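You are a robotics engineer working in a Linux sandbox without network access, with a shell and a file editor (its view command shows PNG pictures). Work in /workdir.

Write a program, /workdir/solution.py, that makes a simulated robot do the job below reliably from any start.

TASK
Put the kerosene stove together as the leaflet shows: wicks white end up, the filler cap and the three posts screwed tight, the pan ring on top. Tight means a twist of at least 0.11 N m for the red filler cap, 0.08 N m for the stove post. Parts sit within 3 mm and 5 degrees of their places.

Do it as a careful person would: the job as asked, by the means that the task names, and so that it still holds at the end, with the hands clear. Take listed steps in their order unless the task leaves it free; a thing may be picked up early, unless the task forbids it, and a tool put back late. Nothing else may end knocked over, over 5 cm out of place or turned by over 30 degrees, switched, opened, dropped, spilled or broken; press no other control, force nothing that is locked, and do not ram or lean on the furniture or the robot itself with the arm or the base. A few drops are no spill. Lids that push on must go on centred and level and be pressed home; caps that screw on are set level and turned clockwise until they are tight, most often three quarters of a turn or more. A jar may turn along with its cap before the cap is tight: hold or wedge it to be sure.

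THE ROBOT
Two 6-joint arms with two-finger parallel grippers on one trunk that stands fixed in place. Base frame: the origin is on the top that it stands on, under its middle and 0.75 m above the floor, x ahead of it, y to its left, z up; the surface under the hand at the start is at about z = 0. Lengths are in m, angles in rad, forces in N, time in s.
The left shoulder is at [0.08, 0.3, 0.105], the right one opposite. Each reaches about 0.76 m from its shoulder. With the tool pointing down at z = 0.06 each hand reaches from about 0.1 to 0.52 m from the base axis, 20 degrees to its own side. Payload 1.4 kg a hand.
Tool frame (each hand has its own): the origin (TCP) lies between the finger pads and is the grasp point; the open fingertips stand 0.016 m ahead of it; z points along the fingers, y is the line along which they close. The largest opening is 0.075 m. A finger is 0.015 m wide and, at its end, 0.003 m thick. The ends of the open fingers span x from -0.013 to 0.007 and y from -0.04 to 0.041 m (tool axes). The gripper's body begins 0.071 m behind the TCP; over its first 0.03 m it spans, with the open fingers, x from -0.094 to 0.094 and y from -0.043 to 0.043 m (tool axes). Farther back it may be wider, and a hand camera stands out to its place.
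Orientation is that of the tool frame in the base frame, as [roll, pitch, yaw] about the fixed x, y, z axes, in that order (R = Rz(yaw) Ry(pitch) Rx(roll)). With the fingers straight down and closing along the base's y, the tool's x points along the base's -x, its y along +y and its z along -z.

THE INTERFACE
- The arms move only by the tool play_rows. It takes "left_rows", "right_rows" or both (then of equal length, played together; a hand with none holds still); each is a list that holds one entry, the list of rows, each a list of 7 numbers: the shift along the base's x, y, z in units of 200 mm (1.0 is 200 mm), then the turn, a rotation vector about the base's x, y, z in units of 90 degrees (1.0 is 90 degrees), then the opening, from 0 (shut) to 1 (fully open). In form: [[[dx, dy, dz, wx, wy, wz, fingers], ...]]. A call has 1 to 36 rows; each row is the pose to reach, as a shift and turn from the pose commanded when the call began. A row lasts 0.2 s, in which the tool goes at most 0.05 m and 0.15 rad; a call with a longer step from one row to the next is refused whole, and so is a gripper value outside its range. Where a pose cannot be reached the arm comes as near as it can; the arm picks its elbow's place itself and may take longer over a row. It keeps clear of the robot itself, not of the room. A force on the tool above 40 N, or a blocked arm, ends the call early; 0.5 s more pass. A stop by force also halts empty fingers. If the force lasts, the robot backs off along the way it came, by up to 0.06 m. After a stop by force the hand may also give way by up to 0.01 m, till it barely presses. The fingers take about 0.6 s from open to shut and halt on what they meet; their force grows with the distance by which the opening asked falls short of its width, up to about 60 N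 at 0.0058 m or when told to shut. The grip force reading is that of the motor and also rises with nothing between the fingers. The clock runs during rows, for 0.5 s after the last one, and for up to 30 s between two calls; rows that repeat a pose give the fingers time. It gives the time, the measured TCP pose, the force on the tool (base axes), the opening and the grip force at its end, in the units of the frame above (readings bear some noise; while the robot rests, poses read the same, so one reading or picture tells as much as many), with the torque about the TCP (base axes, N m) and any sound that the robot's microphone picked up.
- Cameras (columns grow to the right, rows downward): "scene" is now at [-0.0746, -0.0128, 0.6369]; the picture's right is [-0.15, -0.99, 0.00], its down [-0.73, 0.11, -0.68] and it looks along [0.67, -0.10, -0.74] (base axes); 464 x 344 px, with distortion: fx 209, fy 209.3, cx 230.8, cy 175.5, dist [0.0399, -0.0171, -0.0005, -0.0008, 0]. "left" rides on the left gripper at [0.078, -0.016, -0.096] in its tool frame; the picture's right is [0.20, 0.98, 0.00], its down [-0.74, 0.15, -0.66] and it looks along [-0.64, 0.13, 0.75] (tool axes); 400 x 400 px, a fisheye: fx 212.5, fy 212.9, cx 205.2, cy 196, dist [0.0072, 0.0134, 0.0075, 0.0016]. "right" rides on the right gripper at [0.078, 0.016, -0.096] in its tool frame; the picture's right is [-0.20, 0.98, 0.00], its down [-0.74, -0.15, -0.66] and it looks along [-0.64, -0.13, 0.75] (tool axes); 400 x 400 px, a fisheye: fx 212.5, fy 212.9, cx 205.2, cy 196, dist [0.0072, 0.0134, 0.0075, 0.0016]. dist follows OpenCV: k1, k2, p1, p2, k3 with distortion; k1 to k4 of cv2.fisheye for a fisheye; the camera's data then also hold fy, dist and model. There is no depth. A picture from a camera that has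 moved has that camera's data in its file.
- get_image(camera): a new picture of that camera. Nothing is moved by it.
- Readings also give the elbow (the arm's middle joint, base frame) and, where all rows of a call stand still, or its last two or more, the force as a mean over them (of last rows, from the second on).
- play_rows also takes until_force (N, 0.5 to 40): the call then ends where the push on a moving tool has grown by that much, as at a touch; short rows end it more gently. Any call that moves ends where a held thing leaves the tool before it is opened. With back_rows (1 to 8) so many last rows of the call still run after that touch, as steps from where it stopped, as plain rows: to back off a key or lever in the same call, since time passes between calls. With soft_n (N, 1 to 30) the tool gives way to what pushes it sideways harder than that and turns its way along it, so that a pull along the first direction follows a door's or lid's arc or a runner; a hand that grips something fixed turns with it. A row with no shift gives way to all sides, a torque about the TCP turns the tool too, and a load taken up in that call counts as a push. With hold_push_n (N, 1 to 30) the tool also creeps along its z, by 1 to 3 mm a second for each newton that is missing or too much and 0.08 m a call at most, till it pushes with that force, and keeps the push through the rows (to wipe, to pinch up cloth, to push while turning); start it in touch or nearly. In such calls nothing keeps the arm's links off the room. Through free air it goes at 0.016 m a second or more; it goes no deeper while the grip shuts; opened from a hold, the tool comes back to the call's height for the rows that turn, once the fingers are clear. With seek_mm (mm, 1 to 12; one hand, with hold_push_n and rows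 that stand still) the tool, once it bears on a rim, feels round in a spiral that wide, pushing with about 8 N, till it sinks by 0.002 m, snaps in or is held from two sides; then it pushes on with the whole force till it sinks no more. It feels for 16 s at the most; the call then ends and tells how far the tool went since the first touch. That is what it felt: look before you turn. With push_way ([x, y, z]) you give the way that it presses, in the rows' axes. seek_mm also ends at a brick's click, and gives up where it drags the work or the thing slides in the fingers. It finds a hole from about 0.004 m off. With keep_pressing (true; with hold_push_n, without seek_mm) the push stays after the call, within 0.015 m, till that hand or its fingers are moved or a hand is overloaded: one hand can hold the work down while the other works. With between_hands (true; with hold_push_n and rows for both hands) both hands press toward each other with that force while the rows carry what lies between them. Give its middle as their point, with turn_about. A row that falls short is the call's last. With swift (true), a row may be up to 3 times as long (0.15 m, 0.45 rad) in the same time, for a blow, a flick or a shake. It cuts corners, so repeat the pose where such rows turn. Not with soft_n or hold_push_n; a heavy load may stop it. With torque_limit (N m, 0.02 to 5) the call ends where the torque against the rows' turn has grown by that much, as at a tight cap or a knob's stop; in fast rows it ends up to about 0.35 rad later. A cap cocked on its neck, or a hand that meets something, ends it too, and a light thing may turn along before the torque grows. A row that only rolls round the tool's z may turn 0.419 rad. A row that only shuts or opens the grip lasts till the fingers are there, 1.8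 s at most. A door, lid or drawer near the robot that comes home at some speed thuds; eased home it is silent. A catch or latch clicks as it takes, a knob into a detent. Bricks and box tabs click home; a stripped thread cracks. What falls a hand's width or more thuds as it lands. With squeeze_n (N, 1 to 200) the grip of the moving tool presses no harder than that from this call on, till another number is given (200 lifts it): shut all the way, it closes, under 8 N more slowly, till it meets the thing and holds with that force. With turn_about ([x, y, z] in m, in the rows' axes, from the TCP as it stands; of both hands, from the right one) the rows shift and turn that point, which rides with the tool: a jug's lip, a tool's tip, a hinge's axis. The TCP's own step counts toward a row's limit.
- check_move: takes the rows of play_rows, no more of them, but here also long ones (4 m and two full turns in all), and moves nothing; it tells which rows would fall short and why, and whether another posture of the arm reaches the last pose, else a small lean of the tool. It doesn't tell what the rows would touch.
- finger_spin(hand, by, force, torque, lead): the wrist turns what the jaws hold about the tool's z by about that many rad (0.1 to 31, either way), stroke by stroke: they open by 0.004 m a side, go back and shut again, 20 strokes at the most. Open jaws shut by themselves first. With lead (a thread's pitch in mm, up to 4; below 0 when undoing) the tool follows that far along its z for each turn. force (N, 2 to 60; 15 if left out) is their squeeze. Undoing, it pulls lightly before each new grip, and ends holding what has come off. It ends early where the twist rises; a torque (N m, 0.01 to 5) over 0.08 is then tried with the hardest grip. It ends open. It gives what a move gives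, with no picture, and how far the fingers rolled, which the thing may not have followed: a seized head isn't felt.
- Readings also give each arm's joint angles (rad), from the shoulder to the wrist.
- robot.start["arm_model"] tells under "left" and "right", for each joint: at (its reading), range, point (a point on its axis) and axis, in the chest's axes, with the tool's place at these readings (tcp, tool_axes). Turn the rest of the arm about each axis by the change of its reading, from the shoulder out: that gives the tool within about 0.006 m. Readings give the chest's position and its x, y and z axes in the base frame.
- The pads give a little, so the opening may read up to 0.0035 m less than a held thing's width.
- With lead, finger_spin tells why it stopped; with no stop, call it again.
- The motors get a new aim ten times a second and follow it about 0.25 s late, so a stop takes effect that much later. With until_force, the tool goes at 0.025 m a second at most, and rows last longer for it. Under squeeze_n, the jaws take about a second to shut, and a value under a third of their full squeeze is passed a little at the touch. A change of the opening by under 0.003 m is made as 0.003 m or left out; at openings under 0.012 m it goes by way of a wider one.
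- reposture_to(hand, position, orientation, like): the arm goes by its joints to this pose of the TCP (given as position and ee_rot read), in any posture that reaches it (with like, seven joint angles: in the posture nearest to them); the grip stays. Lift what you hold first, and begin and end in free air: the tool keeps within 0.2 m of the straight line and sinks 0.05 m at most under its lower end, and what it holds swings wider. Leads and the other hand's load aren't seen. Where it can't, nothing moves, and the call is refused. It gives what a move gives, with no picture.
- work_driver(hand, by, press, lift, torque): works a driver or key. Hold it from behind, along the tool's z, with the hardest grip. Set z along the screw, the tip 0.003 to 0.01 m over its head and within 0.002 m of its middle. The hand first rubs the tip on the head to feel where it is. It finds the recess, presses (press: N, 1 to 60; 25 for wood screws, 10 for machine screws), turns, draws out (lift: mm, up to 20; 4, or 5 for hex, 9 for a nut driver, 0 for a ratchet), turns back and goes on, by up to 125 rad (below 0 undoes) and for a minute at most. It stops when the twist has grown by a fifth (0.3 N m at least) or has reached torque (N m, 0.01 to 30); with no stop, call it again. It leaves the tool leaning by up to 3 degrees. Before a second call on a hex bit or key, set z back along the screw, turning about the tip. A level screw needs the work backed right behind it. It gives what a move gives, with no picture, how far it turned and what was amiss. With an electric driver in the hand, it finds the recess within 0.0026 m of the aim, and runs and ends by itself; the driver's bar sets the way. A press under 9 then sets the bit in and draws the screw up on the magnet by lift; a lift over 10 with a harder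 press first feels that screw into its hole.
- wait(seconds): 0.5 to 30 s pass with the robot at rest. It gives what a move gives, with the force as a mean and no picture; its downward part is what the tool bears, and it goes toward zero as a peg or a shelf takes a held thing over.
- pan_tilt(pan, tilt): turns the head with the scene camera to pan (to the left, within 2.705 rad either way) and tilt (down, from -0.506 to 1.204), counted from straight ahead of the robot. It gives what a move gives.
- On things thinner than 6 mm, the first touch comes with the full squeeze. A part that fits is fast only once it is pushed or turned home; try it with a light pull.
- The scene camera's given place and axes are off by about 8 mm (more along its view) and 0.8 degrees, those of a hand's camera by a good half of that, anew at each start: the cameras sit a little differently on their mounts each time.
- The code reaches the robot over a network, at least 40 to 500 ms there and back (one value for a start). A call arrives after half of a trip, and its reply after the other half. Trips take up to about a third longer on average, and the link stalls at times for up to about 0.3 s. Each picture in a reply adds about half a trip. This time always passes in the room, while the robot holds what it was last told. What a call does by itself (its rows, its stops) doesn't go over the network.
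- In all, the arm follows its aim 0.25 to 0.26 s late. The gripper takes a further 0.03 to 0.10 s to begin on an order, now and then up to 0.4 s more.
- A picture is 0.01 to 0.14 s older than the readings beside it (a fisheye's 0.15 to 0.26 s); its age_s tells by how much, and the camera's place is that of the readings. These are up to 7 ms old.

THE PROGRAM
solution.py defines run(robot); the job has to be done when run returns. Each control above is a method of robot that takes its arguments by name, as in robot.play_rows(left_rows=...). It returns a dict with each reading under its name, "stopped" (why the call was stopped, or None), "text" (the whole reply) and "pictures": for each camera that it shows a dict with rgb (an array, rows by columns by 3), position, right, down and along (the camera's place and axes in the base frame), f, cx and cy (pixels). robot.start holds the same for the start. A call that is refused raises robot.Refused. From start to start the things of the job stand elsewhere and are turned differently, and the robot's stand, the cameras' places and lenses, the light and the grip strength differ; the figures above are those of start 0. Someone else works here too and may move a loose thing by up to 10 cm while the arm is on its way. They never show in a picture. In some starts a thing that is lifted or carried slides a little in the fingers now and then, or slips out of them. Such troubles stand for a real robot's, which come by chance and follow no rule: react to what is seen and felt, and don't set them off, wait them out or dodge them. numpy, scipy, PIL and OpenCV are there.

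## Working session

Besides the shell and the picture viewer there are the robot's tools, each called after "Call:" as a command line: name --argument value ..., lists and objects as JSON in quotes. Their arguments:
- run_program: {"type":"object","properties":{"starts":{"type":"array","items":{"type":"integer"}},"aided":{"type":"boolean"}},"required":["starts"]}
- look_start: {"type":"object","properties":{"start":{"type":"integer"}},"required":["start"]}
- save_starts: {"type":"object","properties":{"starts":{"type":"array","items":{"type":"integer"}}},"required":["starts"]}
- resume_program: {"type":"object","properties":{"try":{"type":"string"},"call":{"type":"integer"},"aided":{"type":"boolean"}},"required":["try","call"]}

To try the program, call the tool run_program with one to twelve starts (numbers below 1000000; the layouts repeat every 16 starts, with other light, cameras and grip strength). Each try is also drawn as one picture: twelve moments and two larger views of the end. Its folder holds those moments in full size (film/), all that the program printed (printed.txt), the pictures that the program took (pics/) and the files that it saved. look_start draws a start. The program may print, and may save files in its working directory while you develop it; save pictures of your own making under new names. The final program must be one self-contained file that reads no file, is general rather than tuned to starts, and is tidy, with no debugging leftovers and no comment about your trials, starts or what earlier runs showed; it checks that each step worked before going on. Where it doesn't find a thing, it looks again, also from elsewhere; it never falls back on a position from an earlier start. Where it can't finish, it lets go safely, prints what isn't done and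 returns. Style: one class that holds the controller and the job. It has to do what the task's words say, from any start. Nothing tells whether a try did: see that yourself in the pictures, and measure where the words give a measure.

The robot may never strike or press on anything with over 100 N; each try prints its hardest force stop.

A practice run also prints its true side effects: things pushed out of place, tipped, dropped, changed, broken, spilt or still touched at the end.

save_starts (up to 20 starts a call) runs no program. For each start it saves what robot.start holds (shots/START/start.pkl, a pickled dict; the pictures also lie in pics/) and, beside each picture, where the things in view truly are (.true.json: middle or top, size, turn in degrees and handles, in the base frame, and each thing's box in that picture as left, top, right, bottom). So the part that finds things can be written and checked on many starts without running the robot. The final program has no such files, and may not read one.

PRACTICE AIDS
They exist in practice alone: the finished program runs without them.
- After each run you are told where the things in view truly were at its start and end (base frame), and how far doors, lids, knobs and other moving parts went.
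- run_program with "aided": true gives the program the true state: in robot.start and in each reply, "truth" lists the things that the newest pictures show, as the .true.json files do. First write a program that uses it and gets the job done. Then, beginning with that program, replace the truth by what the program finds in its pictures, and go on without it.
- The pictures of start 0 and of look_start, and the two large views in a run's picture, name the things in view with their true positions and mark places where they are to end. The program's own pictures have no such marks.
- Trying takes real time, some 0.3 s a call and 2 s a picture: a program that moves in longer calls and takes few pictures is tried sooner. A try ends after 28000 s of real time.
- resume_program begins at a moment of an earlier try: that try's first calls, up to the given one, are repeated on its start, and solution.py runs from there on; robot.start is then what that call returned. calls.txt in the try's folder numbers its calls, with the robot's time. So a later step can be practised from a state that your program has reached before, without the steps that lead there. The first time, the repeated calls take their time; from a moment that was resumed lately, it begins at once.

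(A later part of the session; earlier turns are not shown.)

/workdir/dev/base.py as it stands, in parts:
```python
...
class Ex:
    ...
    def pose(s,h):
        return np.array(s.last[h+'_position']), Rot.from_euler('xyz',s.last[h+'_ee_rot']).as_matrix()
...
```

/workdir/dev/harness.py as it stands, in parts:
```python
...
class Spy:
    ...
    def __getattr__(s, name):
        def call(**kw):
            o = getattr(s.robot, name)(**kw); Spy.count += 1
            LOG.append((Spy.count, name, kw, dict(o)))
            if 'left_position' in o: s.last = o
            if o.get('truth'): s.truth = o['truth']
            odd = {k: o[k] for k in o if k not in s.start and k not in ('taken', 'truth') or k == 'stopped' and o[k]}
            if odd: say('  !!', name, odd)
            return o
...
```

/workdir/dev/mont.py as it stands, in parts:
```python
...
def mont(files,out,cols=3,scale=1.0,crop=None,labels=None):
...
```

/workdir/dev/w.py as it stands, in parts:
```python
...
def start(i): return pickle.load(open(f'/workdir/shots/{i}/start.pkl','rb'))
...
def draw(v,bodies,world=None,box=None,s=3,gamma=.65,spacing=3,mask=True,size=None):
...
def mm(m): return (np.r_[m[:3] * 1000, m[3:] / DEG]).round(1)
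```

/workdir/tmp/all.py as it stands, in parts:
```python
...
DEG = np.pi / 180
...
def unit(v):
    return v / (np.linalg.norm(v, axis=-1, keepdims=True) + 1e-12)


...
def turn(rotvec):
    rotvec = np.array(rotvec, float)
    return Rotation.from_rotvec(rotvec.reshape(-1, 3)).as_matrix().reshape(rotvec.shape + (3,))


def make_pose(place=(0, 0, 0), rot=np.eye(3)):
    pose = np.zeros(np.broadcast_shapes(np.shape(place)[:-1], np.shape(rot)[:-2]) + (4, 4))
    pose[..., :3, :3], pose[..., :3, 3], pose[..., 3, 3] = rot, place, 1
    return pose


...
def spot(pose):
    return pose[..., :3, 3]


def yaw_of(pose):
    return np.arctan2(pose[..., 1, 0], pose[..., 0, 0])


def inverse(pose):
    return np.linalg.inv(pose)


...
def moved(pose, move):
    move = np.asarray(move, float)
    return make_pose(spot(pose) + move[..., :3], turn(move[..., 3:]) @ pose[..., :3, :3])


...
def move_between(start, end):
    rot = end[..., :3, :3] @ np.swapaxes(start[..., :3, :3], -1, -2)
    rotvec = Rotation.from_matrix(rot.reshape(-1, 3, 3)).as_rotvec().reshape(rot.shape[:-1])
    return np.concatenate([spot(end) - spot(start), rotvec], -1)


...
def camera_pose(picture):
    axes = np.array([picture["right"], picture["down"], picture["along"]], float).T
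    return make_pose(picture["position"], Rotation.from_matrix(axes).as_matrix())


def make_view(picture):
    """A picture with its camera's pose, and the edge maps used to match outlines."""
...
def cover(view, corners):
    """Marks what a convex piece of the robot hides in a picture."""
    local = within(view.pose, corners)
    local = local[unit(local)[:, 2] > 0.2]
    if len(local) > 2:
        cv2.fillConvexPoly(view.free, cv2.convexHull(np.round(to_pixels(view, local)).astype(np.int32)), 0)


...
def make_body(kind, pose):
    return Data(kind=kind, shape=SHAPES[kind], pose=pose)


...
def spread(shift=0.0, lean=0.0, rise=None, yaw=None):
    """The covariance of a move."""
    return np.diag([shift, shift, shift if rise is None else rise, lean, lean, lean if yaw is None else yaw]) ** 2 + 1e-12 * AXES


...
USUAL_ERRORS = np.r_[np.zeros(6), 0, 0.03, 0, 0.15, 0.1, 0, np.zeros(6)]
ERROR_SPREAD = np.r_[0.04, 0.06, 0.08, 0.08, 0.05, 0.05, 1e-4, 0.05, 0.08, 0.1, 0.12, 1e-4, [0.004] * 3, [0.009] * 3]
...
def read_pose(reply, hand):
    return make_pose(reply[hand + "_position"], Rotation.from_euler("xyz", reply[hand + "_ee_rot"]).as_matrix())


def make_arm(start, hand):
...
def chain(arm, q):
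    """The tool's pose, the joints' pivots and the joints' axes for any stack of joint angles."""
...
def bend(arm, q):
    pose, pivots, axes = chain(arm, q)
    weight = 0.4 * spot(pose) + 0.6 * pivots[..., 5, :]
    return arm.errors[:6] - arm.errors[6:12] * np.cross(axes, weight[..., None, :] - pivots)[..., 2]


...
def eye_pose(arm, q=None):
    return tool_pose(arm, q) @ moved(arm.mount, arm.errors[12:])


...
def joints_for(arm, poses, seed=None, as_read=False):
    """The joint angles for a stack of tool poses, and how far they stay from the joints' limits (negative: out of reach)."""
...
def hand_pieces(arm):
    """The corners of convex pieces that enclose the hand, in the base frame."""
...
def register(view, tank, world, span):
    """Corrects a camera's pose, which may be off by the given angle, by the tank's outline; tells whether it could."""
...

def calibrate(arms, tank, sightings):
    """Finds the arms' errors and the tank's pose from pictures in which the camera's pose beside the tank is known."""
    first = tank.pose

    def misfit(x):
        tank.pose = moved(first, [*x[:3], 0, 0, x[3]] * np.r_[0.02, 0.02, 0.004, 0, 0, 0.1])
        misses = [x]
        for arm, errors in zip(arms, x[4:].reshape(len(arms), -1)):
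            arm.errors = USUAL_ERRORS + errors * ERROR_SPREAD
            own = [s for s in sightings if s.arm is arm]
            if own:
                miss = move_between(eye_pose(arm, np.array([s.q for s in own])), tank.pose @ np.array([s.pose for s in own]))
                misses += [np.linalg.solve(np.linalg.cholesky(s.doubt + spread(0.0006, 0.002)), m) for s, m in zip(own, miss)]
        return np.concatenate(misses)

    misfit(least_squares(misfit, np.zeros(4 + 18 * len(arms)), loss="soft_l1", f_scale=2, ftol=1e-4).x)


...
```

```bash
cd /workdir && for r in runs/00[2-7]*; do echo $r $(tail -1 $r/calls.txt) pics $(ls $r/pics/*.png | wc -l) $(stat -c %y $r/solution.py | cut -c12-19) $(stat -c %y $r/log.pkl | cut -c12-19) $(stat -c %y $r/film.png | cut -c12-19); done; ls -l --time-style=full-iso runs/007_start2/pics/*.png | awk '{print substr($7,1,12), $9}' | tail -22
```

```text
runs/002_start1 26 26.4 s get_image pics 14 10:54:29 10:55:13 00:00:00
runs/003_start1 69 89.2 s get_image pics 37 10:58:15 11:00:22 00:00:00
runs/004_start2 188 201.7 s play_rows pics 57 11:06:05 11:11:01 00:00:00
runs/004_start3 188 271.0 s play_rows pics 57 11:06:04 11:12:16 00:00:00
runs/004_start5 188 192.7 s play_rows pics 57 11:06:04 11:10:55 00:00:00
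runs/005_start2 68 85.3 s play_rows pics 31 11:16:49 11:18:47 00:00:00
runs/006_start2 177 257.2 s play_rows pics 3 11:23:56 00:00:00
runs/007_start2 122 196.4 s play_rows pics 23 11:50:06 11:55:55 00:00:00
00:00:00.000 runs/007_start2/pics/000_right.png
00:00:00.000 runs/007_start2/pics/000_scene.png
00:00:00.000 runs/007_start2/pics/007_left.png
00:00:00.000 runs/007_start2/pics/009_left.png
00:00:00.000 runs/007_start2/pics/012_left.png
00:00:00.000 runs/007_start2/pics/015_left.png
00:00:00.000 runs/007_start2/pics/017_left.png
00:00:00.000 runs/007_start2/pics/020_left.png
00:00:00.000 runs/007_start2/pics/026_right.png
00:00:00.000 runs/007_start2/pics/028_right.png
00:00:00.000 runs/007_start2/pics/031_right.png
00:00:00.000 runs/007_start2/pics/034_right.png
00:00:00.000 runs/007_start2/pics/037_right.png
00:00:00.000 runs/007_start2/pics/039_right.png
00:00:00.000 runs/007_start2/pics/061_left.png
00:00:00.000 runs/007_start2/pics/070_left.png
00:00:00.000 runs/007_start2/pics/088_left.png
00:00:00.000 runs/007_start2/pics/094_left.png
00:00:00.000 runs/007_start2/pics/115_right.png
00:00:00.000 runs/007_start2/pics/119_right.png
00:00:00.000 runs/007_start2/pics/134_right.png
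00:00:00.000 runs/007_start2/pics/146_right.pngstat: cannot statx 'runs/006_start2/log.pkl': No such file or directory
```

```bash
cd /workdir && sed -i "s/if k not in s.start and k not in ('taken', 'truth') or/if k not in s.start and k not in ('taken', 'truth') and 'joints allow' not in k and 'mean force' not in k or/" dev/harness.py && cat > /tmp/t.py <<'EOF'
exec(open('/workdir/dev/w.py').read())
n,d=pickle.load(open('runs/007_start2/cp_learnt.pkl','rb')); arms,tank,S=d['arms'],d['tank'],d['sightings']
for s in S: print(s.arm.hand,(np.sqrt(np.diag(s.doubt))*1000).round(1),s.q.round(2))
for init in (tank.pose,make_pose([.32,0,.009])):
    tank.pose=init; t=time.time(); calibrate(arms,tank,S); print(time.time()-t,spot(tank.pose),yaw_of(tank.pose)/DEG)
    for a in arms: print((a.errors*1000).round(0))
    for s in S[:6]: print(mm(move_between(eye_pose(s.arm, s.q), tank.pose@s.pose)))
# settle data
st,L=pickle.load(open('runs/007_start2/log.pkl','rb'))
A={h:make_arm(st,h) for h in('left','right')}
for n,name,kw,o in L:
    if name!='play_rows': continue
    h='left' if 'left_rows' in kw else 'right'; a=A[h]; r=np.array(kw[h+'_rows'][0]); P=moved(chain(a,a.aim)[0],r[:,:6]*np.repeat([.2,np.pi/2],3)); Q=joints_for(a,P,a.aim,True)[0]
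    q=joints_for(a,read_pose(o,h),a.q,True)[0]
    if len(r)==2 and (32<n<54 or 78<n<110): print(n,'kick',((Q[0]-a.q)*1000).round().astype(int),'rest',((Q[1]-a.q)*1000).round().astype(int),'moved',((q-a.q)*1000).round(1),o['time_s'])
    a.aim=Q[-1]; a.q=q
EOF
python3 /tmp/t.py
```

```text
left [0.6 0.6 0.5 1.8 1.9 2.3] [ 0.85 -0.18  1.49  1.33  1.56  0.01]
left [0.3 0.5 0.4 1.4 1.7 1.7] [1.22 0.06 1.28 1.28 1.91 0.53]
left [0.3 0.3 0.2 1.3 1.5 1.3] [0.79 0.21 1.29 1.23 1.52 0.44]
left [0.6 0.3 0.4 1.8 1.5 2.5] [ 0.59  0.23  1.07  1.26  1.31 -0.84]
left [1.4 0.4 0.8 2.4 2.  4.1] [ 0.14  0.23  1.19  1.34  1.29 -0.62]
left [1.1 0.6 0.9 2.4 2.  3.2] [ 0.06 -0.22  1.69  1.4   1.46 -0.35]
right [0.6 0.6 0.6 1.9 2.  2.4] [ 0.87 -0.18  1.48  1.34  1.56 -0.01]
right [0.4 0.6 0.5 1.6 2.  1.9] [1.17 0.09 1.23 1.4  1.9  0.56]
right [0.3 0.3 0.2 1.3 1.4 1.3] [0.77 0.23 1.24 1.36 1.56 0.5 ]
right [0.6 0.3 0.4 1.8 1.5 2.1] [ 0.56  0.25  1.07  1.37  1.34 -0.79]
right [1.5 0.4 1.  2.6 2.3 4.2] [ 0.11  0.23  1.21  1.44  1.32 -0.57]
right [1.4 0.9 1.2 3.  2.6 4.1] [ 0.04 -0.22  1.71  1.48  1.49 -0.29]
0.25667452812194824 [0.3264 0.0101 0.0042] 2.0229509212888726
[-29. -11.  16.  -6.  24.  19.   0.  12.  62. 115.  77.  -0.  -2.   0.  -1.   3.  -4.  -1.]
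[ 37. -24.  30. -82.  -4. -51.  -0.  42. -77.  27.  79.   0.   6.  -2.   5.   1.  -1.   0.]
[-0.4  0.1 -1.  -0.1 -0.1  0.2]
[-0.5 -0.  -2.9  0.1 -0.2  0. ]
[ 0.2  0.1 -0.8 -0.  -0.  -0.1]
[-0.  -0.6  1.6  0.3 -0.3 -0.1]
[-0.3 -0.1  1.7  0.1  0.   0. ]
[-0.9 -0.8  1.5 -0.1  0.   0.3]
0.20952510833740234 [0.3265 0.0101 0.0053] 2.020822837005312
[-29.  -9.  11.  -1.  24.  19.  -0.  11.  60. 109.  73.  -0.  -2.   0.  -1.   3.  -4.  -1.]
[ 37. -22.  25. -78.  -4. -51.  -0.  40. -78.  20.  77.   0.   6.  -2.   5.   1.  -0.   0.]
[-0.4  0.  -1.1 -0.1 -0.1  0.2]
[-0.4 -0.1 -2.9  0.1 -0.2  0. ]
[ 0.1  0.1 -0.8 -0.  -0.  -0.1]
[ 0.1 -0.6  1.7  0.3 -0.3 -0.1]
[-0.3 -0.1  1.8  0.1  0.   0.1]
[-1.  -0.9  1.4 -0.1 -0.   0.3]
33 kick [ -1 -41  -1  -5 -28   0] rest [-1 -6 -1 -5 -2  0] moved [-2.  -3.3  1.2 -0.8 -5.1 -1.7] 86.1
34 kick [ -1 -37  -1  -5   0  28] rest [-1 -3 -1 -5  0  1] moved [-0.6 -0.  -0.3  0.3  1.3  3.8] 87.1
35 kick [ -1 -40  -1  -5 -25   0] rest [-1 -3 -1 -5 -2  0] moved [-1.6  0.4 -0.8  0.5 -2.8 -1.3] 88.2
36 kick [ -1 -44  -1  -5 -26   0] rest [-1 -3 -1 -5 -3  0] moved [ 0.1 -4.   2.  -2.  -2.5  1. ] 89.2
37 kick [ -1  -1  -1  -5   0 -31] rest [-1 -1 -1 -5  0 -3] moved [ 0.   0.1 -0.2  0.2 -2.2 -5.1] 90.2
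38 kick [ -1  -1  -1  -5   0 -29] rest [-1 -1 -1 -5  0 -3] moved [ 0.1  0.3 -0.4  0.1  1.  -1.6] 91.3
39 kick [-1 -1 -1 21  0  0] rest [-1 -1 -1 -4  0  0] moved [ 1.7  1.7 -2.2  2.5  0.9  1.4] 92.3
40 kick [ -1  -1  -1  -5   0 -36] rest [-1 -1 -1 -5  0 -6] moved [ 0.5 -1.6  2.1 -2.2 -0.  -8. ] 93.3
41 kick [-1 -1 -1 20  0  0] rest [-1 -1 -1 -4  0  0] moved [ 0.2  0.3 -0.3  0.   0.1  0.2] 94.4
42 kick [-1 -1 -1 23  0  0] rest [-1 -1 -1 -4  0  0] moved [-1.3 -0.2  0.3 -0.  -0.2 -0.3] 95.4
43 kick [-1 -1 -1 25  0 32] rest [-1 -1 -1 -4  0  4] moved [ 1.5  0.2 -0.6  0.3  0.9  4.7] 96.5
44 kick [ -1  -1  -1  27   0 -31] rest [-1 -1 -1 -4  0 -5] moved [ 0.5  0.1 -0.5  0.5  1.1 -3. ] 97.5
45 kick [-1 -1 -1 29  0  0] rest [-1 -1 -1 -4  0  0] moved [ 0.4  0.6 -0.6  2.   0.3  0.3] 98.6
47 kick [ -1  35  -1 -43  32   0] rest [ -1   2  -1 -13   4   0] moved [-0.1  3.8 -1.  -8.   6.8 -1.7] 99.9
48 kick [-1 -1 -1 21  0 44] rest [-1 -1 -1 -4  0  9] moved [-0.9 -1.3  1.9 -1.7 -0.6 10.3] 100.9
49 kick [-1 -1 -1 26  0 28] rest [-1 -1 -1 -4  0  2] moved [ 0.2  0.  -0.4  0.4  0.6  1. ] 102.0
50 kick [-1 -1 -1 27  0 28] rest [-1 -1 -1 -4  0  1] moved [-0.6  0.7 -1.5  1.8 -0.2  2.9] 103.0
51 kick [-1 -1 -1 -5  0 26] rest [-1 -1 -1 -5  0  1] moved [-0.2  0.3 -0.3  0.  -0.1 -0.2] 104.1
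52 kick [ -1  -1  -1  27 -27   0] rest [-1 -1 -1 -4 -1  0] moved [ 0.6  0.2  0.2 -0.4 -0.7  0.5] 105.1
53 kick [ -1  -1  -1  30   0 -31] rest [-1 -1 -1 -4  0 -3] moved [ 1.1 -0.5  0.1  0.4  0.9 -3.3] 106.2
79 kick [ -1 -46  -2  27 -36  -1] rest [-1 -7 -2  1 -6 -1] moved [-2.7 -0.4  0.1  1.  -6.3 -0.6] 145.9
80 kick [ -1 -54  -2  27 -35  -1] rest [-1 -7 -2  0 -6 -1] moved [ 0.5 -5.  -1.5  2.2 -5.6  0.4] 146.9
81 kick [ -1 -44  -2  -2   0 -32] rest [-1 -1 -2 -2  0 -4] moved [ 1.5  0.4 -0.6  0.5  1.7 -5. ] 148.0
82 kick [ -1 -47  -2  -2   0 -28] rest [-1 -1 -2 -2  0 -3] moved [-2.2  0.7 -2.2  1.6 -0.8 -3.8] 149.0
83 kick [-1  1 -2 -2  0 44] rest [-1  1 -2 -2  0 11] moved [-1.2  0.1  0.1 -0.6 -1.6 11.6] 150.1
84 kick [-1  1 -2 26  0 28] rest [-1  1 -2  0  0  1] moved [ 1.  -1.8  4.3 -1.5  1.6  3.6] 151.1
85 kick [ -1 -52  -2  -2   0 -27] rest [-1 -1 -2 -2  0 -3] moved [-0.7 -0.1 -1.1  1.2 -1.6 -3.4] 152.2
86 kick [ -1 -53  -2  -2   0  -1] rest [-1 -1 -2 -2  0 -1] moved [-0.6 -3.  -1.9  1.9  0.7  1.2] 153.2
87 kick [ -1  36  -2  -2 -29  -1] rest [-1  3 -2 -2 -2 -1] moved [ 0.2  4.8 -1.9  1.  -3.1  0.3] 154.3
88 kick [ -1   1  -2  -2   0 -30] rest [-1  1 -2 -2  0 -5] moved [ 0.2 -2.9  4.3 -4.2  0.6 -3.5] 155.3
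89 kick [ -1   1  -2  -2   0 -24] rest [-1  1 -2 -2  0 -2] moved [-0.5  0.   0.   0.  -1.1 -2.3] 156.4
90 kick [-1  1 -2 -2  0 25] rest [-1  1 -2 -2  0  1] moved [-0.4  1.2 -1.8  1.5 -0.5  3.3] 157.4
91 kick [  0   1  -2  -2   0 -24] rest [-1  1 -2 -2  0 -2] moved [ 0.9 -0.8  1.3 -1.3  0.7 -2.8] 158.7
92 kick [ -1   1  -2  -2   0 -22] rest [-1  1 -2 -2  0 -2] moved [ 0.7  0.2 -0.7  0.5  0.9 -0.3] 159.7
94 kick [ -1   1  -2  -2  44 -33] rest [-1  1 -2 -2 10 -4] moved [ 1.3  0.4 -1.5  0.7  8.8 -7. ] 161.1
95 kick [-1  1 -2 -2 31 -1] rest [-1  1 -2 -2  3 -1] moved [-0.5 -0.1  0.   0.1  2.2  0.4] 162.1
99 kick [  1 -42   2  -3   0  30] rest [ 1 -8  2 -3  0  2] moved [-0.9 -0.2  0.3 -0.4 -1.4  5.5] 169.1
100 kick [  1 -49   2  -3   0 -30] rest [ 1 -8  2 -3  0 -3] moved [ -1.1 -10.2   0.6   0.7  -1.   -7.5] 170.2
101 kick [ 1 37  2 -3  0 36] rest [ 1  2  2 -3  0  7] moved [-0.6  8.4 -1.3 -0.1  1.6  4.2] 171.2
102 kick [  1 -39   2  23 -32  -1] rest [ 1 -5  2 -2 -4 -1] moved [ 0.  -0.3 -0.1  2.4 -1.1  0.1] 172.3
103 kick [  1 -42   2  -3 -33  -1] rest [ 1 -5  2 -3 -3 -1] moved [ 1.5 -2.9  2.4 -1.7 -6.5 -1.4] 173.3
104 kick [ 1 -3  2 -3 36 -1] rest [ 1 -3  2 -3  6 -1] moved [ 0.2 -0.1  0.4 -0.2  3.1  0.2] 174.4
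105 kick [  1  -3 -27  -3   0 -37] rest [ 1 -3  1 -3  0 -9] moved [ 0.7  0.5 -1.1  0.8  1.3 -5.7] 175.4
106 kick [  1  -3   2  -3   0 -28] rest [ 1 -3  2 -3  0 -3] moved [ 0.2  0.4 -0.9  0.6 -0.5 -5.2] 176.5
107 kick [ 1 -3  2 -3  0 26] rest [ 1 -3  2 -3  0  0] moved [ 0.4 -0.3  0.3 -0.2 -0.1  4. ] 177.6
108 kick [ 1 -3  2 -3 33 -1] rest [ 1 -3  2 -3  3 -1] moved [ 0.2  0.5 -0.6  0.2  3.1  0.2] 178.6
109 kick [ 1 -3  2 -3  0 23] rest [ 1 -3  2 -3  0  0] moved [-0.3 -0.1  0.1 -0.1 -0.3  1.5] 179.7
```

```bash
cd /workdir && cat > /tmp/t.py <<'EOF'
exec(open('/workdir/dev/w.py').read())
n,d=pickle.load(open('runs/007_start2/cp_learnt.pkl','rb')); arms,tank,S=d['arms'],d['tank'],d['sightings']
T=make_pose([.32,0,.009])
for arm in arms:
    own=[s for s in S if s.arm is arm]
    def f(x,raw=False):
        arm.errors=USUAL_ERRORS+x*ERROR_SPREAD
        miss=move_between(eye_pose(arm,np.array([s.q for s in own])),T@np.array([s.pose for s in own]))
        return miss if raw else np.r_[x,np.concatenate([np.linalg.solve(np.linalg.cholesky(s.doubt+spread(.0006,.002)),m) for s,m in zip(own,miss)])]
    r=least_squares(f,np.zeros(18)); print(arm.hand,r.cost,(arm.errors*1000).round(0)); 
    for m in f(r.x,True): print(mm(m))
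st,L=pickle.load(open('runs/007_start2/log.pkl','rb'))
V=pickle.load(open('runs/007_start2/views.pkl','rb')); ims=[]
for v,s in zip(V,S):
    v.pose=T@s.pose; tank.pose=T; ims.append(draw(v,[tank],s=1.2))
mont(ims,'tmp/a.png',4)
P=[o['pictures'][kw['camera']] for n,name,kw,o in L if name=='get_image']
for p,s in zip(P,S): print(mm(move_between(chain(s.arm,s.q)[0]@s.arm.mount,camera_pose(p))),p['age_s'])
EOF
python3 /tmp/t.py
```

```text
left 31.093249424601705 [  3.  10. -26.  20.  24.  16.   0.  -9.  68.  99.  33.  -0.  -3.   1.   1.   4.  -4.  -1.]
[-0.   0.6 -1.4 -0.2 -0.1  0.2]
[-0.4  0.3 -2.9  0.1 -0.1 -0. ]
[-0.2 -0.1 -0.1  0.1 -0.  -0.1]
[ 1.3 -0.1  1.9  0.3 -0.2 -0.2]
[-0.  -1.   2.4  0.1  0.1  0. ]
[-1.2 -2.3  1.  -0.1 -0.1  0.3]
right 116.06065730897933 [  24.  -59.   67.  -79.    3.  -32.    0.   81. -119. -113.  166.    0.   11.    1.   -3.    4.   -2.   -1.]
[-1.6  4.9  2.7 -0.3  0.3 -0.2]
[ 0.5  3.4  2.  -0.5  0.1 -0.4]
[-0.5 -1.3 -1.5  0.2 -0.1 -0.1]
[-2.4  2.9  1.4 -0.1 -0.  -0.1]
[-3.4 -4.4 -2.8  0.2 -0.3 -0.4]
[-2.9 -4.  -0.5  0.2 -0.1 -0.2]
[ 0.5 -0.4 -0.4 -0.1 -0.   0.2] 0.173
[ 0.6 -0.1 -0.5 -0.1  0.   0.2] 0.194
[ 0.2  0.2 -0.5 -0.  -0.   0.1] 0.194
[ 1.  -0.3 -0.2 -0.2  0.1  0.1] 0.19
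[ 0.5  0.1 -0.2 -0.1  0.1  0.1] 0.185
[ 0.4 -0.4  0.1 -0.   0.   0.1] 0.179
[-0.4  0.2 -0.7  0.  -0.  -0.1] 0.194
[ 0.2  0.  -0.2 -0.   0.   0. ] 0.215
[-0.2  0.3 -0.4 -0.1 -0.1 -0. ] 0.22
[-0.2 -0.1 -0.3  0.1  0.1 -0. ] 0.207
[-0.3  0.4 -0.4 -0.  -0.1 -0. ] 0.198
[-0.4  0.3 -0.3 -0.  -0.1  0.1] 0.219
```

View /workdir/tmp/a.png

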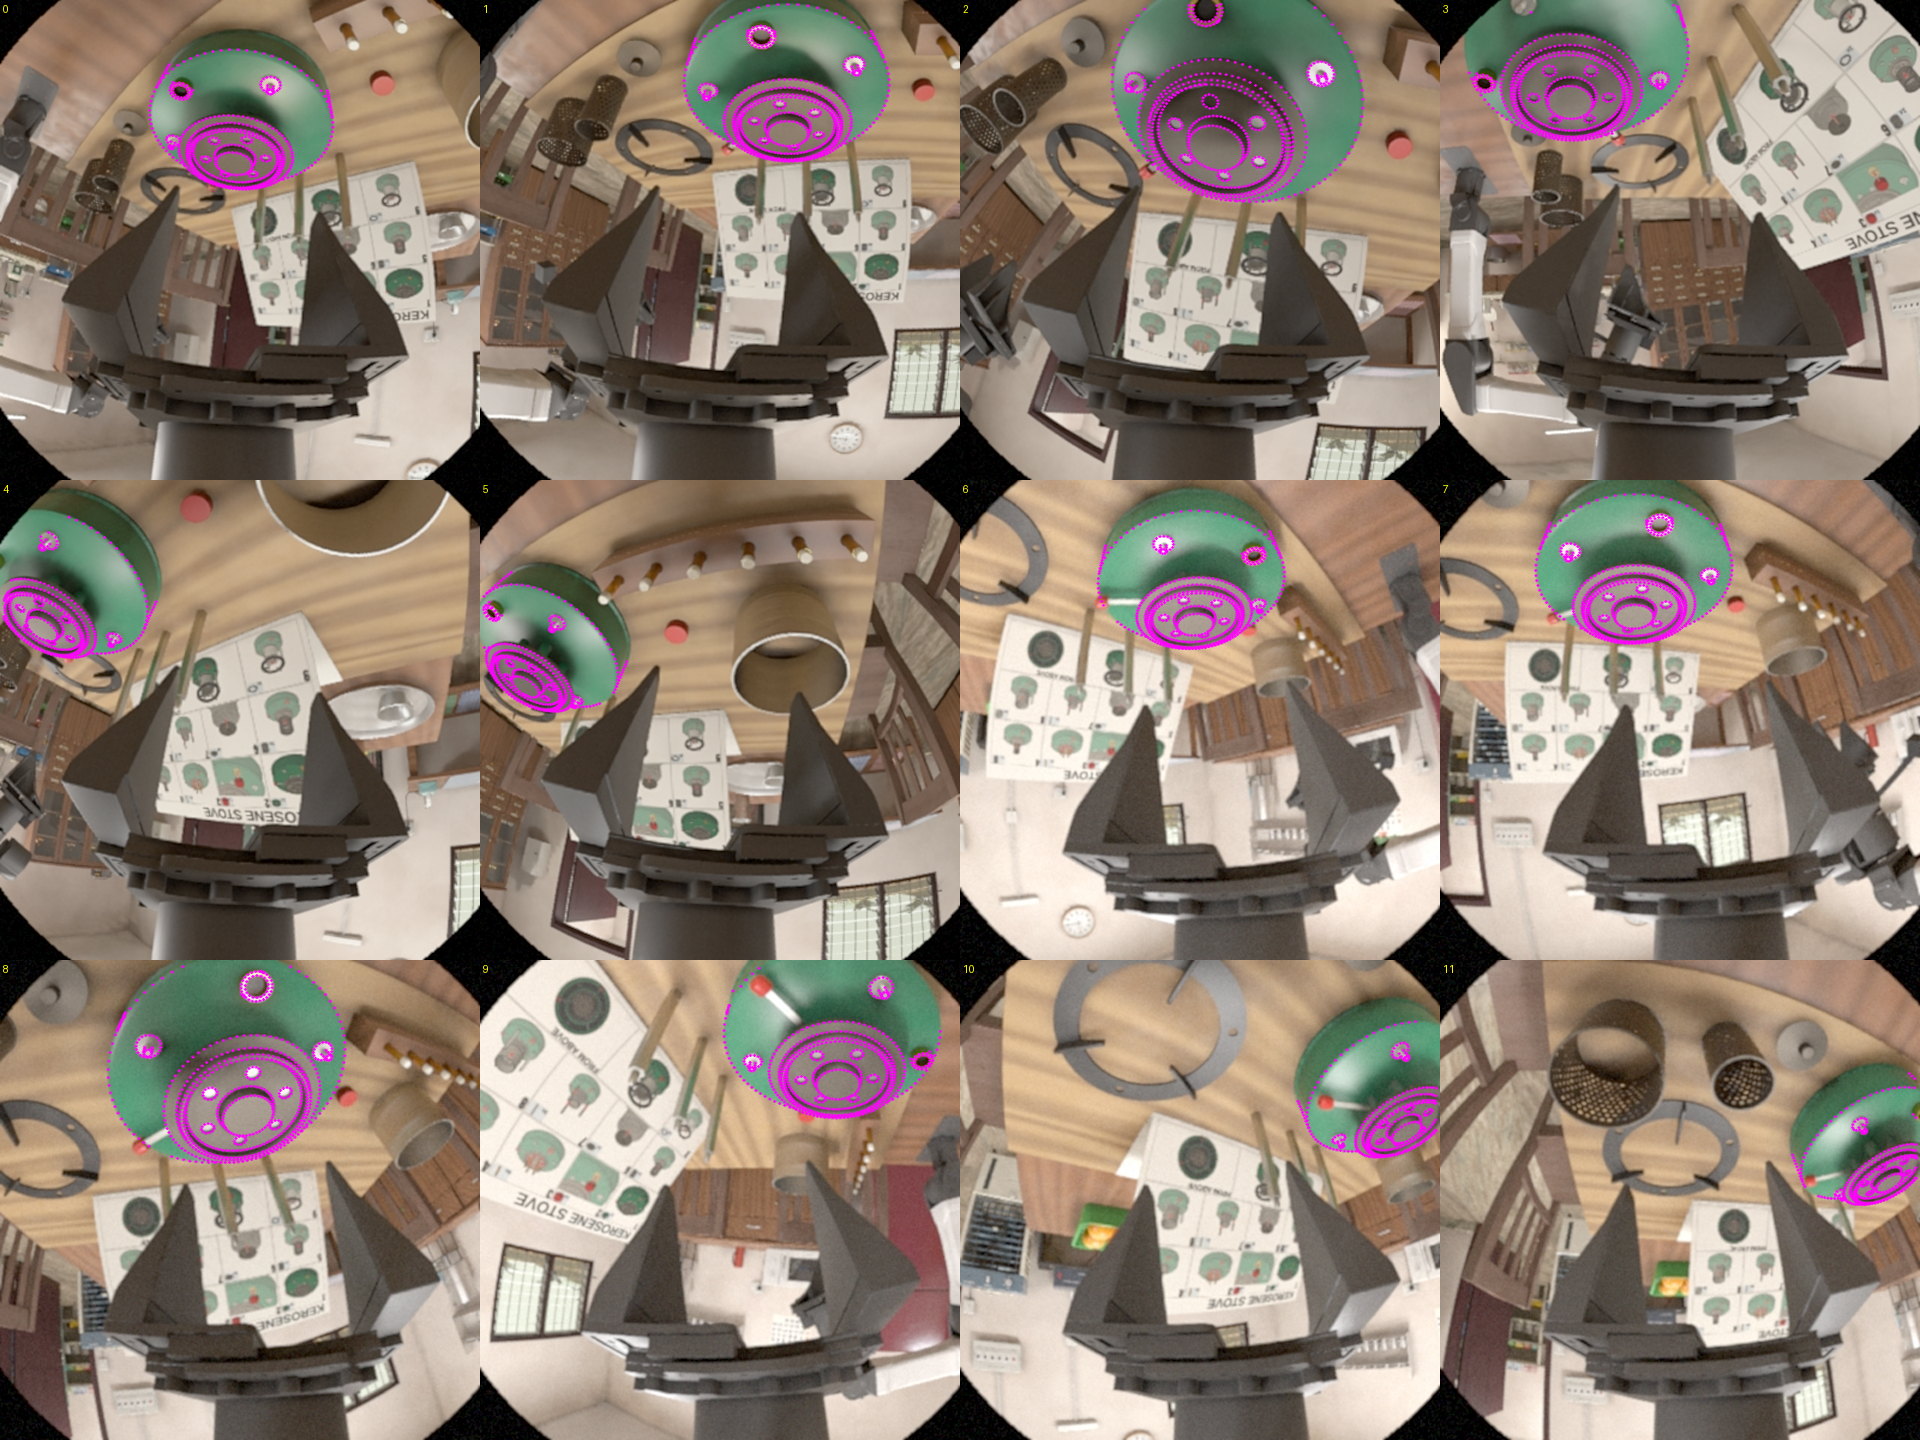

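```bash
cd /workdir && cat > /tmp/t.py <<'EOF'
exec(open('/workdir/dev/w.py').read())
out=pickle.load(open('tmp/g3.pkl','rb')); R={}
for run,L in out.items():
    n=int(run.split('start')[1]); st=start(n); A={h:make_arm(st,h) for h in('left','right')}
    log=pickle.load(open(run+'/log.pkl','rb')) if os.path.exists(run+'/log.pkl') else pickle.load(open('runs/'+run+'/log.pkl','rb'))
    prev={h:A[h].q for h in A}; last={h:np.zeros(6) for h in A}; S=[]; k=0
    tank=make_body('tank',make_pose([.32,0,.009]))
    for tag,o in log:
        if 'left_position' in o:
            for h,a in A.items():
                q=joints_for(a,read_pose(o,h),a.q,True)[0]; dq=q-a.q; last[h]=np.where(np.abs(dq)>.006,np.sign(dq),last[h]); a.q=q; a.gap=o[h+'_finger_gap']
        if tag[0]=='pic' and tag[1]!='scene':
            a=A[tag[1]]; v=make_view(o['pictures'][tag[1]])
            for c in hand_pieces(a): pass
            v.pose=eye_pose(a)
            for c in hand_pieces(a): cover(v,c)
            ok=register(v,tank,[],8*DEG); ok=register(v,tank,[],3*DEG)
            if ok and v.matched>.7*v.visible: S.append(Data(hand=a.hand,q=a.q,pose=v.pose,doubt=v.doubt,way=last[a.hand].copy()))
    R[n]=S; print(n,len(S))
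pickle.dump(R,open('tmp/sight.pkl','wb'))
EOF
python3 /tmp/t.py; cat > dev/g10.py <<'EOF'
exec(open('/workdir/dev/w.py').read())
R=pickle.load(open('tmp/sight.pkl','rb'))
n,d=pickle.load(open('runs/007_start2/cp_learnt.pkl','rb')); T=make_pose([.32,0,.009]); prev={}
for s in d['sightings']:
    R[2].append(Data(hand=s.arm.hand,q=s.q,pose=T@s.pose,doubt=s.doubt,way=np.sign(s.q-prev.get(s.arm.hand,np.array([0,.4,1.3,1.4,1.56,0]))))); prev[s.arm.hand]=s.q
G={'shift':(3,.005),'tilt':(2,.01),'gain':(6,.02),'back':(6,.005),'len':(9,.003),'cyc':(12,.01)}
def model(arm,Q,W,x,use):
    e={k:np.zeros(G[k][0]) for k in G}; i=18
    for k in use: e[k]=x[i:i+G[k][0]]*G[k][1]; i+=G[k][0]
    arm.errors=USUAL_ERRORS+x[:18]*ERROR_SPREAD
    q=Q+bend(arm,Q)+e['gain']*(Q-arm.rest)+e['back']*W+e['cyc'][:6]*np.sin(Q)+e['cyc'][6:]*np.cos(Q)
    P,piv,ax=chain(arm,q); P=P@moved(arm.mount,arm.errors[12:])
    for j in range(3):
        l=unit(piv[:,j+2]-piv[:,j+1]); P[:,:3,3]+=e['len'][3*j]*l+e['len'][3*j+1]*ax[:,1]+e['len'][3*j+2]*np.cross(l,ax[:,1])
    B=make_pose(arm.pivots[0]); return B@make_pose(e['shift'],turn(np.r_[e['tilt'],0]))@inverse(B)@P
for n,S in R.items():
  for h in('left','right'):
    arm=make_arm(start(n),h); own=[s for s in S if s.hand==h]; Q=np.array([s.q for s in own]); W=np.array([s.way for s in own]); P=np.array([s.pose for s in own]); C=np.array([np.linalg.inv(np.linalg.cholesky(s.doubt+spread(.0003,.0012))) for s in own])
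    print(n,h,len(own))
    for use in ([],['shift'],['tilt'],['gain'],['back'],['len'],['cyc'],['shift','back'],['gain','back'],['shift','gain','back'],list(G)):
        f=lambda x:np.r_[x,(C@move_between(model(arm,Q,W,x,use),P)[...,None]).ravel()]
        r=least_squares(f,np.zeros(18+sum(G[k][0] for k in use)),loss='soft_l1',f_scale=2); e=move_between(model(arm,Q,W,r.x,use),P)
        sc=np.concatenate([[G[k][1]]*G[k][0] for k in use]) if use else 1
        print('   ',','.join(use).ljust(16)[:16],'cost %.0f'%r.cost,(np.sqrt((e**2).mean(0))*1000).round(1),(r.x[18:]*sc*1000).round(0).astype(int) if len(use)<4 else '')
EOF
python3 dev/g10.py
```

```text
2 54
3 54
5 54
2 left 33
                     cost 221 [0.6 1.  0.9 2.2 1.8 3.2] []
    shift            cost 193 [0.7 0.7 0.9 2.2 1.6 3.2] [4 0 1]
    tilt             cost 207 [0.6 1.  0.7 2.1 2.1 2.8] [ 6 -5]
    gain             cost 213 [0.7 0.9 0.9 2.2 1.7 3.4] [-7 -8 -3 -8  3 -3]
    back             cost 181 [0.6 0.8 1.  2.  1.9 3. ] [-2 -1  0  0 -1  0]
    len              cost 216 [0.6 1.  0.9 2.2 1.7 3.2] [0 1 0 1 1 0 0 1 2]
    cyc              cost 211 [0.7 0.9 0.9 2.3 1.8 3.4] [-5 -6 15  1 10 -3  5  2  8  6 -2  2]
    shift,back       cost 158 [0.7 0.6 0.9 1.9 1.7 3. ] [ 4  0  2 -2 -1  0  0 -1  0]
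    gain,back        cost 177 [0.6 0.7 1.  2.  1.8 3. ] [-3 -7 -1 -6  1 -4 -2 -1  0  0 -1  0]
    shift,gain,back  cost 156 [0.6 0.6 0.9 1.9 1.6 2.8] [ 4 -1  1  3  3 -4 -1  0  0 -2  0  0  0 -1  0]
    shift,tilt,gain, cost 116 [0.6 0.6 0.6 1.7 1.6 2.4] 
2 right 33
                     cost 460 [1.2 2.8 1.  3.2 3.3 3.7] []
    shift            cost 157 [0.7 0.7 0.5 2.  2.1 2.9] [-20   3   2]
    tilt             cost 452 [1.1 2.6 1.1 3.1 3.4 3.7] [ 2 -8]
    gain             cost 439 [1.1 2.6 1.  3.4 3.4 4.9] [ 17  42   6  10 -13   1]
    back             cost 427 [1.2 2.7 0.9 3.4 3.3 3.5] [-2  0  1  0 -1 -1]
    len              cost 401 [1.5 2.9 1.  2.3 3.3 3.4] [-4  3  1  1  3 -1  1  3 -1]
    cyc              cost 428 [1.2 2.8 1.  3.2 3.5 4.3] [-21  35  -7  -7   1   0 -48   3  -6 -11   6   6]
    shift,back       cost 124 [0.7 0.6 0.5 2.  2.1 2.9] [-20   2   2  -2   0   0   0  -1  -1]
    gain,back        cost 403 [1.1 2.5 0.9 3.5 3.5 4.5] [ 20  39   3   9 -12   2  -2   0   1   0  -1  -1]
    shift,gain,back  cost 121 [0.7 0.5 0.5 2.  2.1 2.7] [-19   3   2   1   2  -2   2   2  -3  -2   0   0   0  -1  -1]
    shift,tilt,gain, cost 102 [0.7 0.6 0.3 1.9 1.8 2.8] 
3 left 27
                     cost 180 [0.6 0.7 0.5 1.8 2.3 5.4] []
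    shift            cost 153 [0.6 0.6 0.4 1.8 1.6 5.3] [-8  4  1]
    tilt             cost 152 [0.7 0.6 0.4 1.7 1.6 4.8] [ 13 -12]
    gain             cost 150 [0.6 0.6 0.5 2.  2.3 4.1] [22 26 -4  9  0 19]
    back             cost 164 [0.6 0.7 0.5 1.6 2.  4.6] [-1  0  0  0 -1  2]
    len              cost 164 [0.6 0.7 0.5 1.7 1.4 5.3] [-3 -1  1  0 -1  0 -3 -1  1]
    cyc              cost 148 [0.6 0.6 0.5 2.  2.3 3.6] [ 15  14  -1   6 -13  21  -9  -5   5  -4   1 -19]
    shift,back       cost 130 [0.6 0.6 0.4 1.6 1.4 4.5] [-9  6  2 -1  0  0  0  0  1]
    gain,back        cost 133 [0.6 0.5 0.5 1.7 2.2 3.7] [30 28 -4  9  2 17 -1  0  0  0 -1  1]
    shift,gain,back  cost 116 [0.6 0.5 0.4 1.5 1.4 3.6] [-8  4  2  5  9  1  7  6 13 -1  0  0  0 -1  0]
    shift,tilt,gain, cost 99 [0.5 0.5 0.3 1.5 1.4 2.6] 
3 right 27
                     cost 251 [1.  1.3 0.5 2.8 2.4 4. ] []
    shift            cost 131 [0.6 0.5 0.3 1.5 1.4 3.9] [-18   0   8]
    tilt             cost 211 [0.9 0.9 0.5 2.1 1.9 4. ] [-10 -23]
    gain             cost 207 [0.9 1.  0.4 2.7 2.7 4. ] [49 26 -7 -4  2 16]
    back             cost 218 [1.  1.2 0.4 2.9 2.2 3.1] [-2  0  0  0 -1  1]
    len              cost 166 [0.7 0.9 0.4 1.8 1.5 3.9] [-2  5  1 -2  5 -1  1  5  3]
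    cyc              cost 213 [0.8 1.  0.4 2.6 2.6 4. ] [ 37  16  -2  -2  -3  17 -24  -7   6   4  -1  -9]
    shift,back       cost 91 [0.6 0.4 0.3 1.4 1.2 3. ] [-18   0   8  -2   0   0   0  -1   1]
    gain,back        cost 175 [0.8 0.9 0.4 2.5 2.6 3.4] [49 21 -7 -5  1 15 -2  0  0  0 -1  0]
    shift,gain,back  cost 84 [0.6 0.4 0.3 1.3 1.2 2.8] [-17   2   6  10   4   2  -1   7   7  -2   0   0   0  -1   1]
    shift,tilt,gain, cost 75 [0.5 0.4 0.3 1.1 1.1 2.6] 
5 left 27
                     cost 242 [0.8 1.2 0.4 2.4 2.1 3.8] []
    shift            cost 198 [0.8 1.  0.4 2.3 1.4 3.8] [10  0 -2]
    tilt             cost 241 [0.8 1.1 0.5 2.4 2.  4. ] [2 7]
    gain             cost 223 [0.8 1.  0.5 2.5 2.1 3.4] [-27 -15  -1  -3   4 -10]
    back             cost 164 [0.6 0.9 0.4 2.2 1.9 3.5] [-3 -1  0  0  0 -1]
    len              cost 210 [0.8 1.1 0.4 2.5 1.4 3.8] [ 0  2  0  1  2  0 -1  2  2]
    cyc              cost 226 [0.8 1.1 0.5 2.5 2.1 3.3] [-14  -8   3   1   7  -9  18   3   2   2  -3  -3]
    shift,back       cost 136 [0.6 0.7 0.4 2.  1.3 3.5] [ 7  2  0 -3 -1  0  0 -1 -1]
    gain,back        cost 155 [0.6 0.8 0.5 2.4 1.9 2.7] [-10  -8  -5  -5   6 -11  -3  -1   0   0   0  -1]
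    shift,gain,back  cost 127 [0.6 0.7 0.4 2.  1.3 2.6] [ 8  2 -1  5  4 -6 -6 -3 -8 -3 -1  0  0 -1 -1]
    shift,tilt,gain, cost 118 [0.6 0.7 0.3 1.8 1.3 2.5] 
5 right 27
                     cost 253 [1.  0.9 0.5 2.7 3.6 3.8] []
    shift            cost 162 [0.7 0.7 0.4 2.1 1.9 3.7] [11 -8 -2]
    tilt             cost 243 [1.  0.9 0.6 2.4 2.9 4.5] [9 9]
    gain             cost 238 [1.  0.8 0.4 2.9 3.5 3.3] [-23 -14   2   5   6 -11]
    back             cost 209 [0.9 0.8 0.5 2.6 3.4 3.7] [-2 -1  0  0  0 -1]
    len              cost 177 [0.8 0.8 0.4 2.1 1.9 3.7] [-1 -4  0  2 -4  0 -2 -4  0]
    cyc              cost 238 [1.  0.9 0.4 2.8 3.5 3.1] [-12  -9   5   4  14  -9  12   3   0  -4  -3 -12]
    shift,back       cost 115 [0.5 0.5 0.5 1.8 1.8 3.3] [11 -9 -2 -2  0  0  0 -1 -2]
    gain,back        cost 194 [0.8 0.7 0.5 2.9 3.1 3.1] [-16  -4   2   7   9 -14  -2  -1   0   0   0   0]
    shift,gain,back  cost 102 [0.5 0.5 0.4 1.7 1.6 2.8] [ 10 -10  -1  -3  -1  -3   4   1 -11  -2   0   1   0   0   0]
    shift,tilt,gain, cost 89 [0.5 0.5 0.3 1.6 1.7 2.4] 
```

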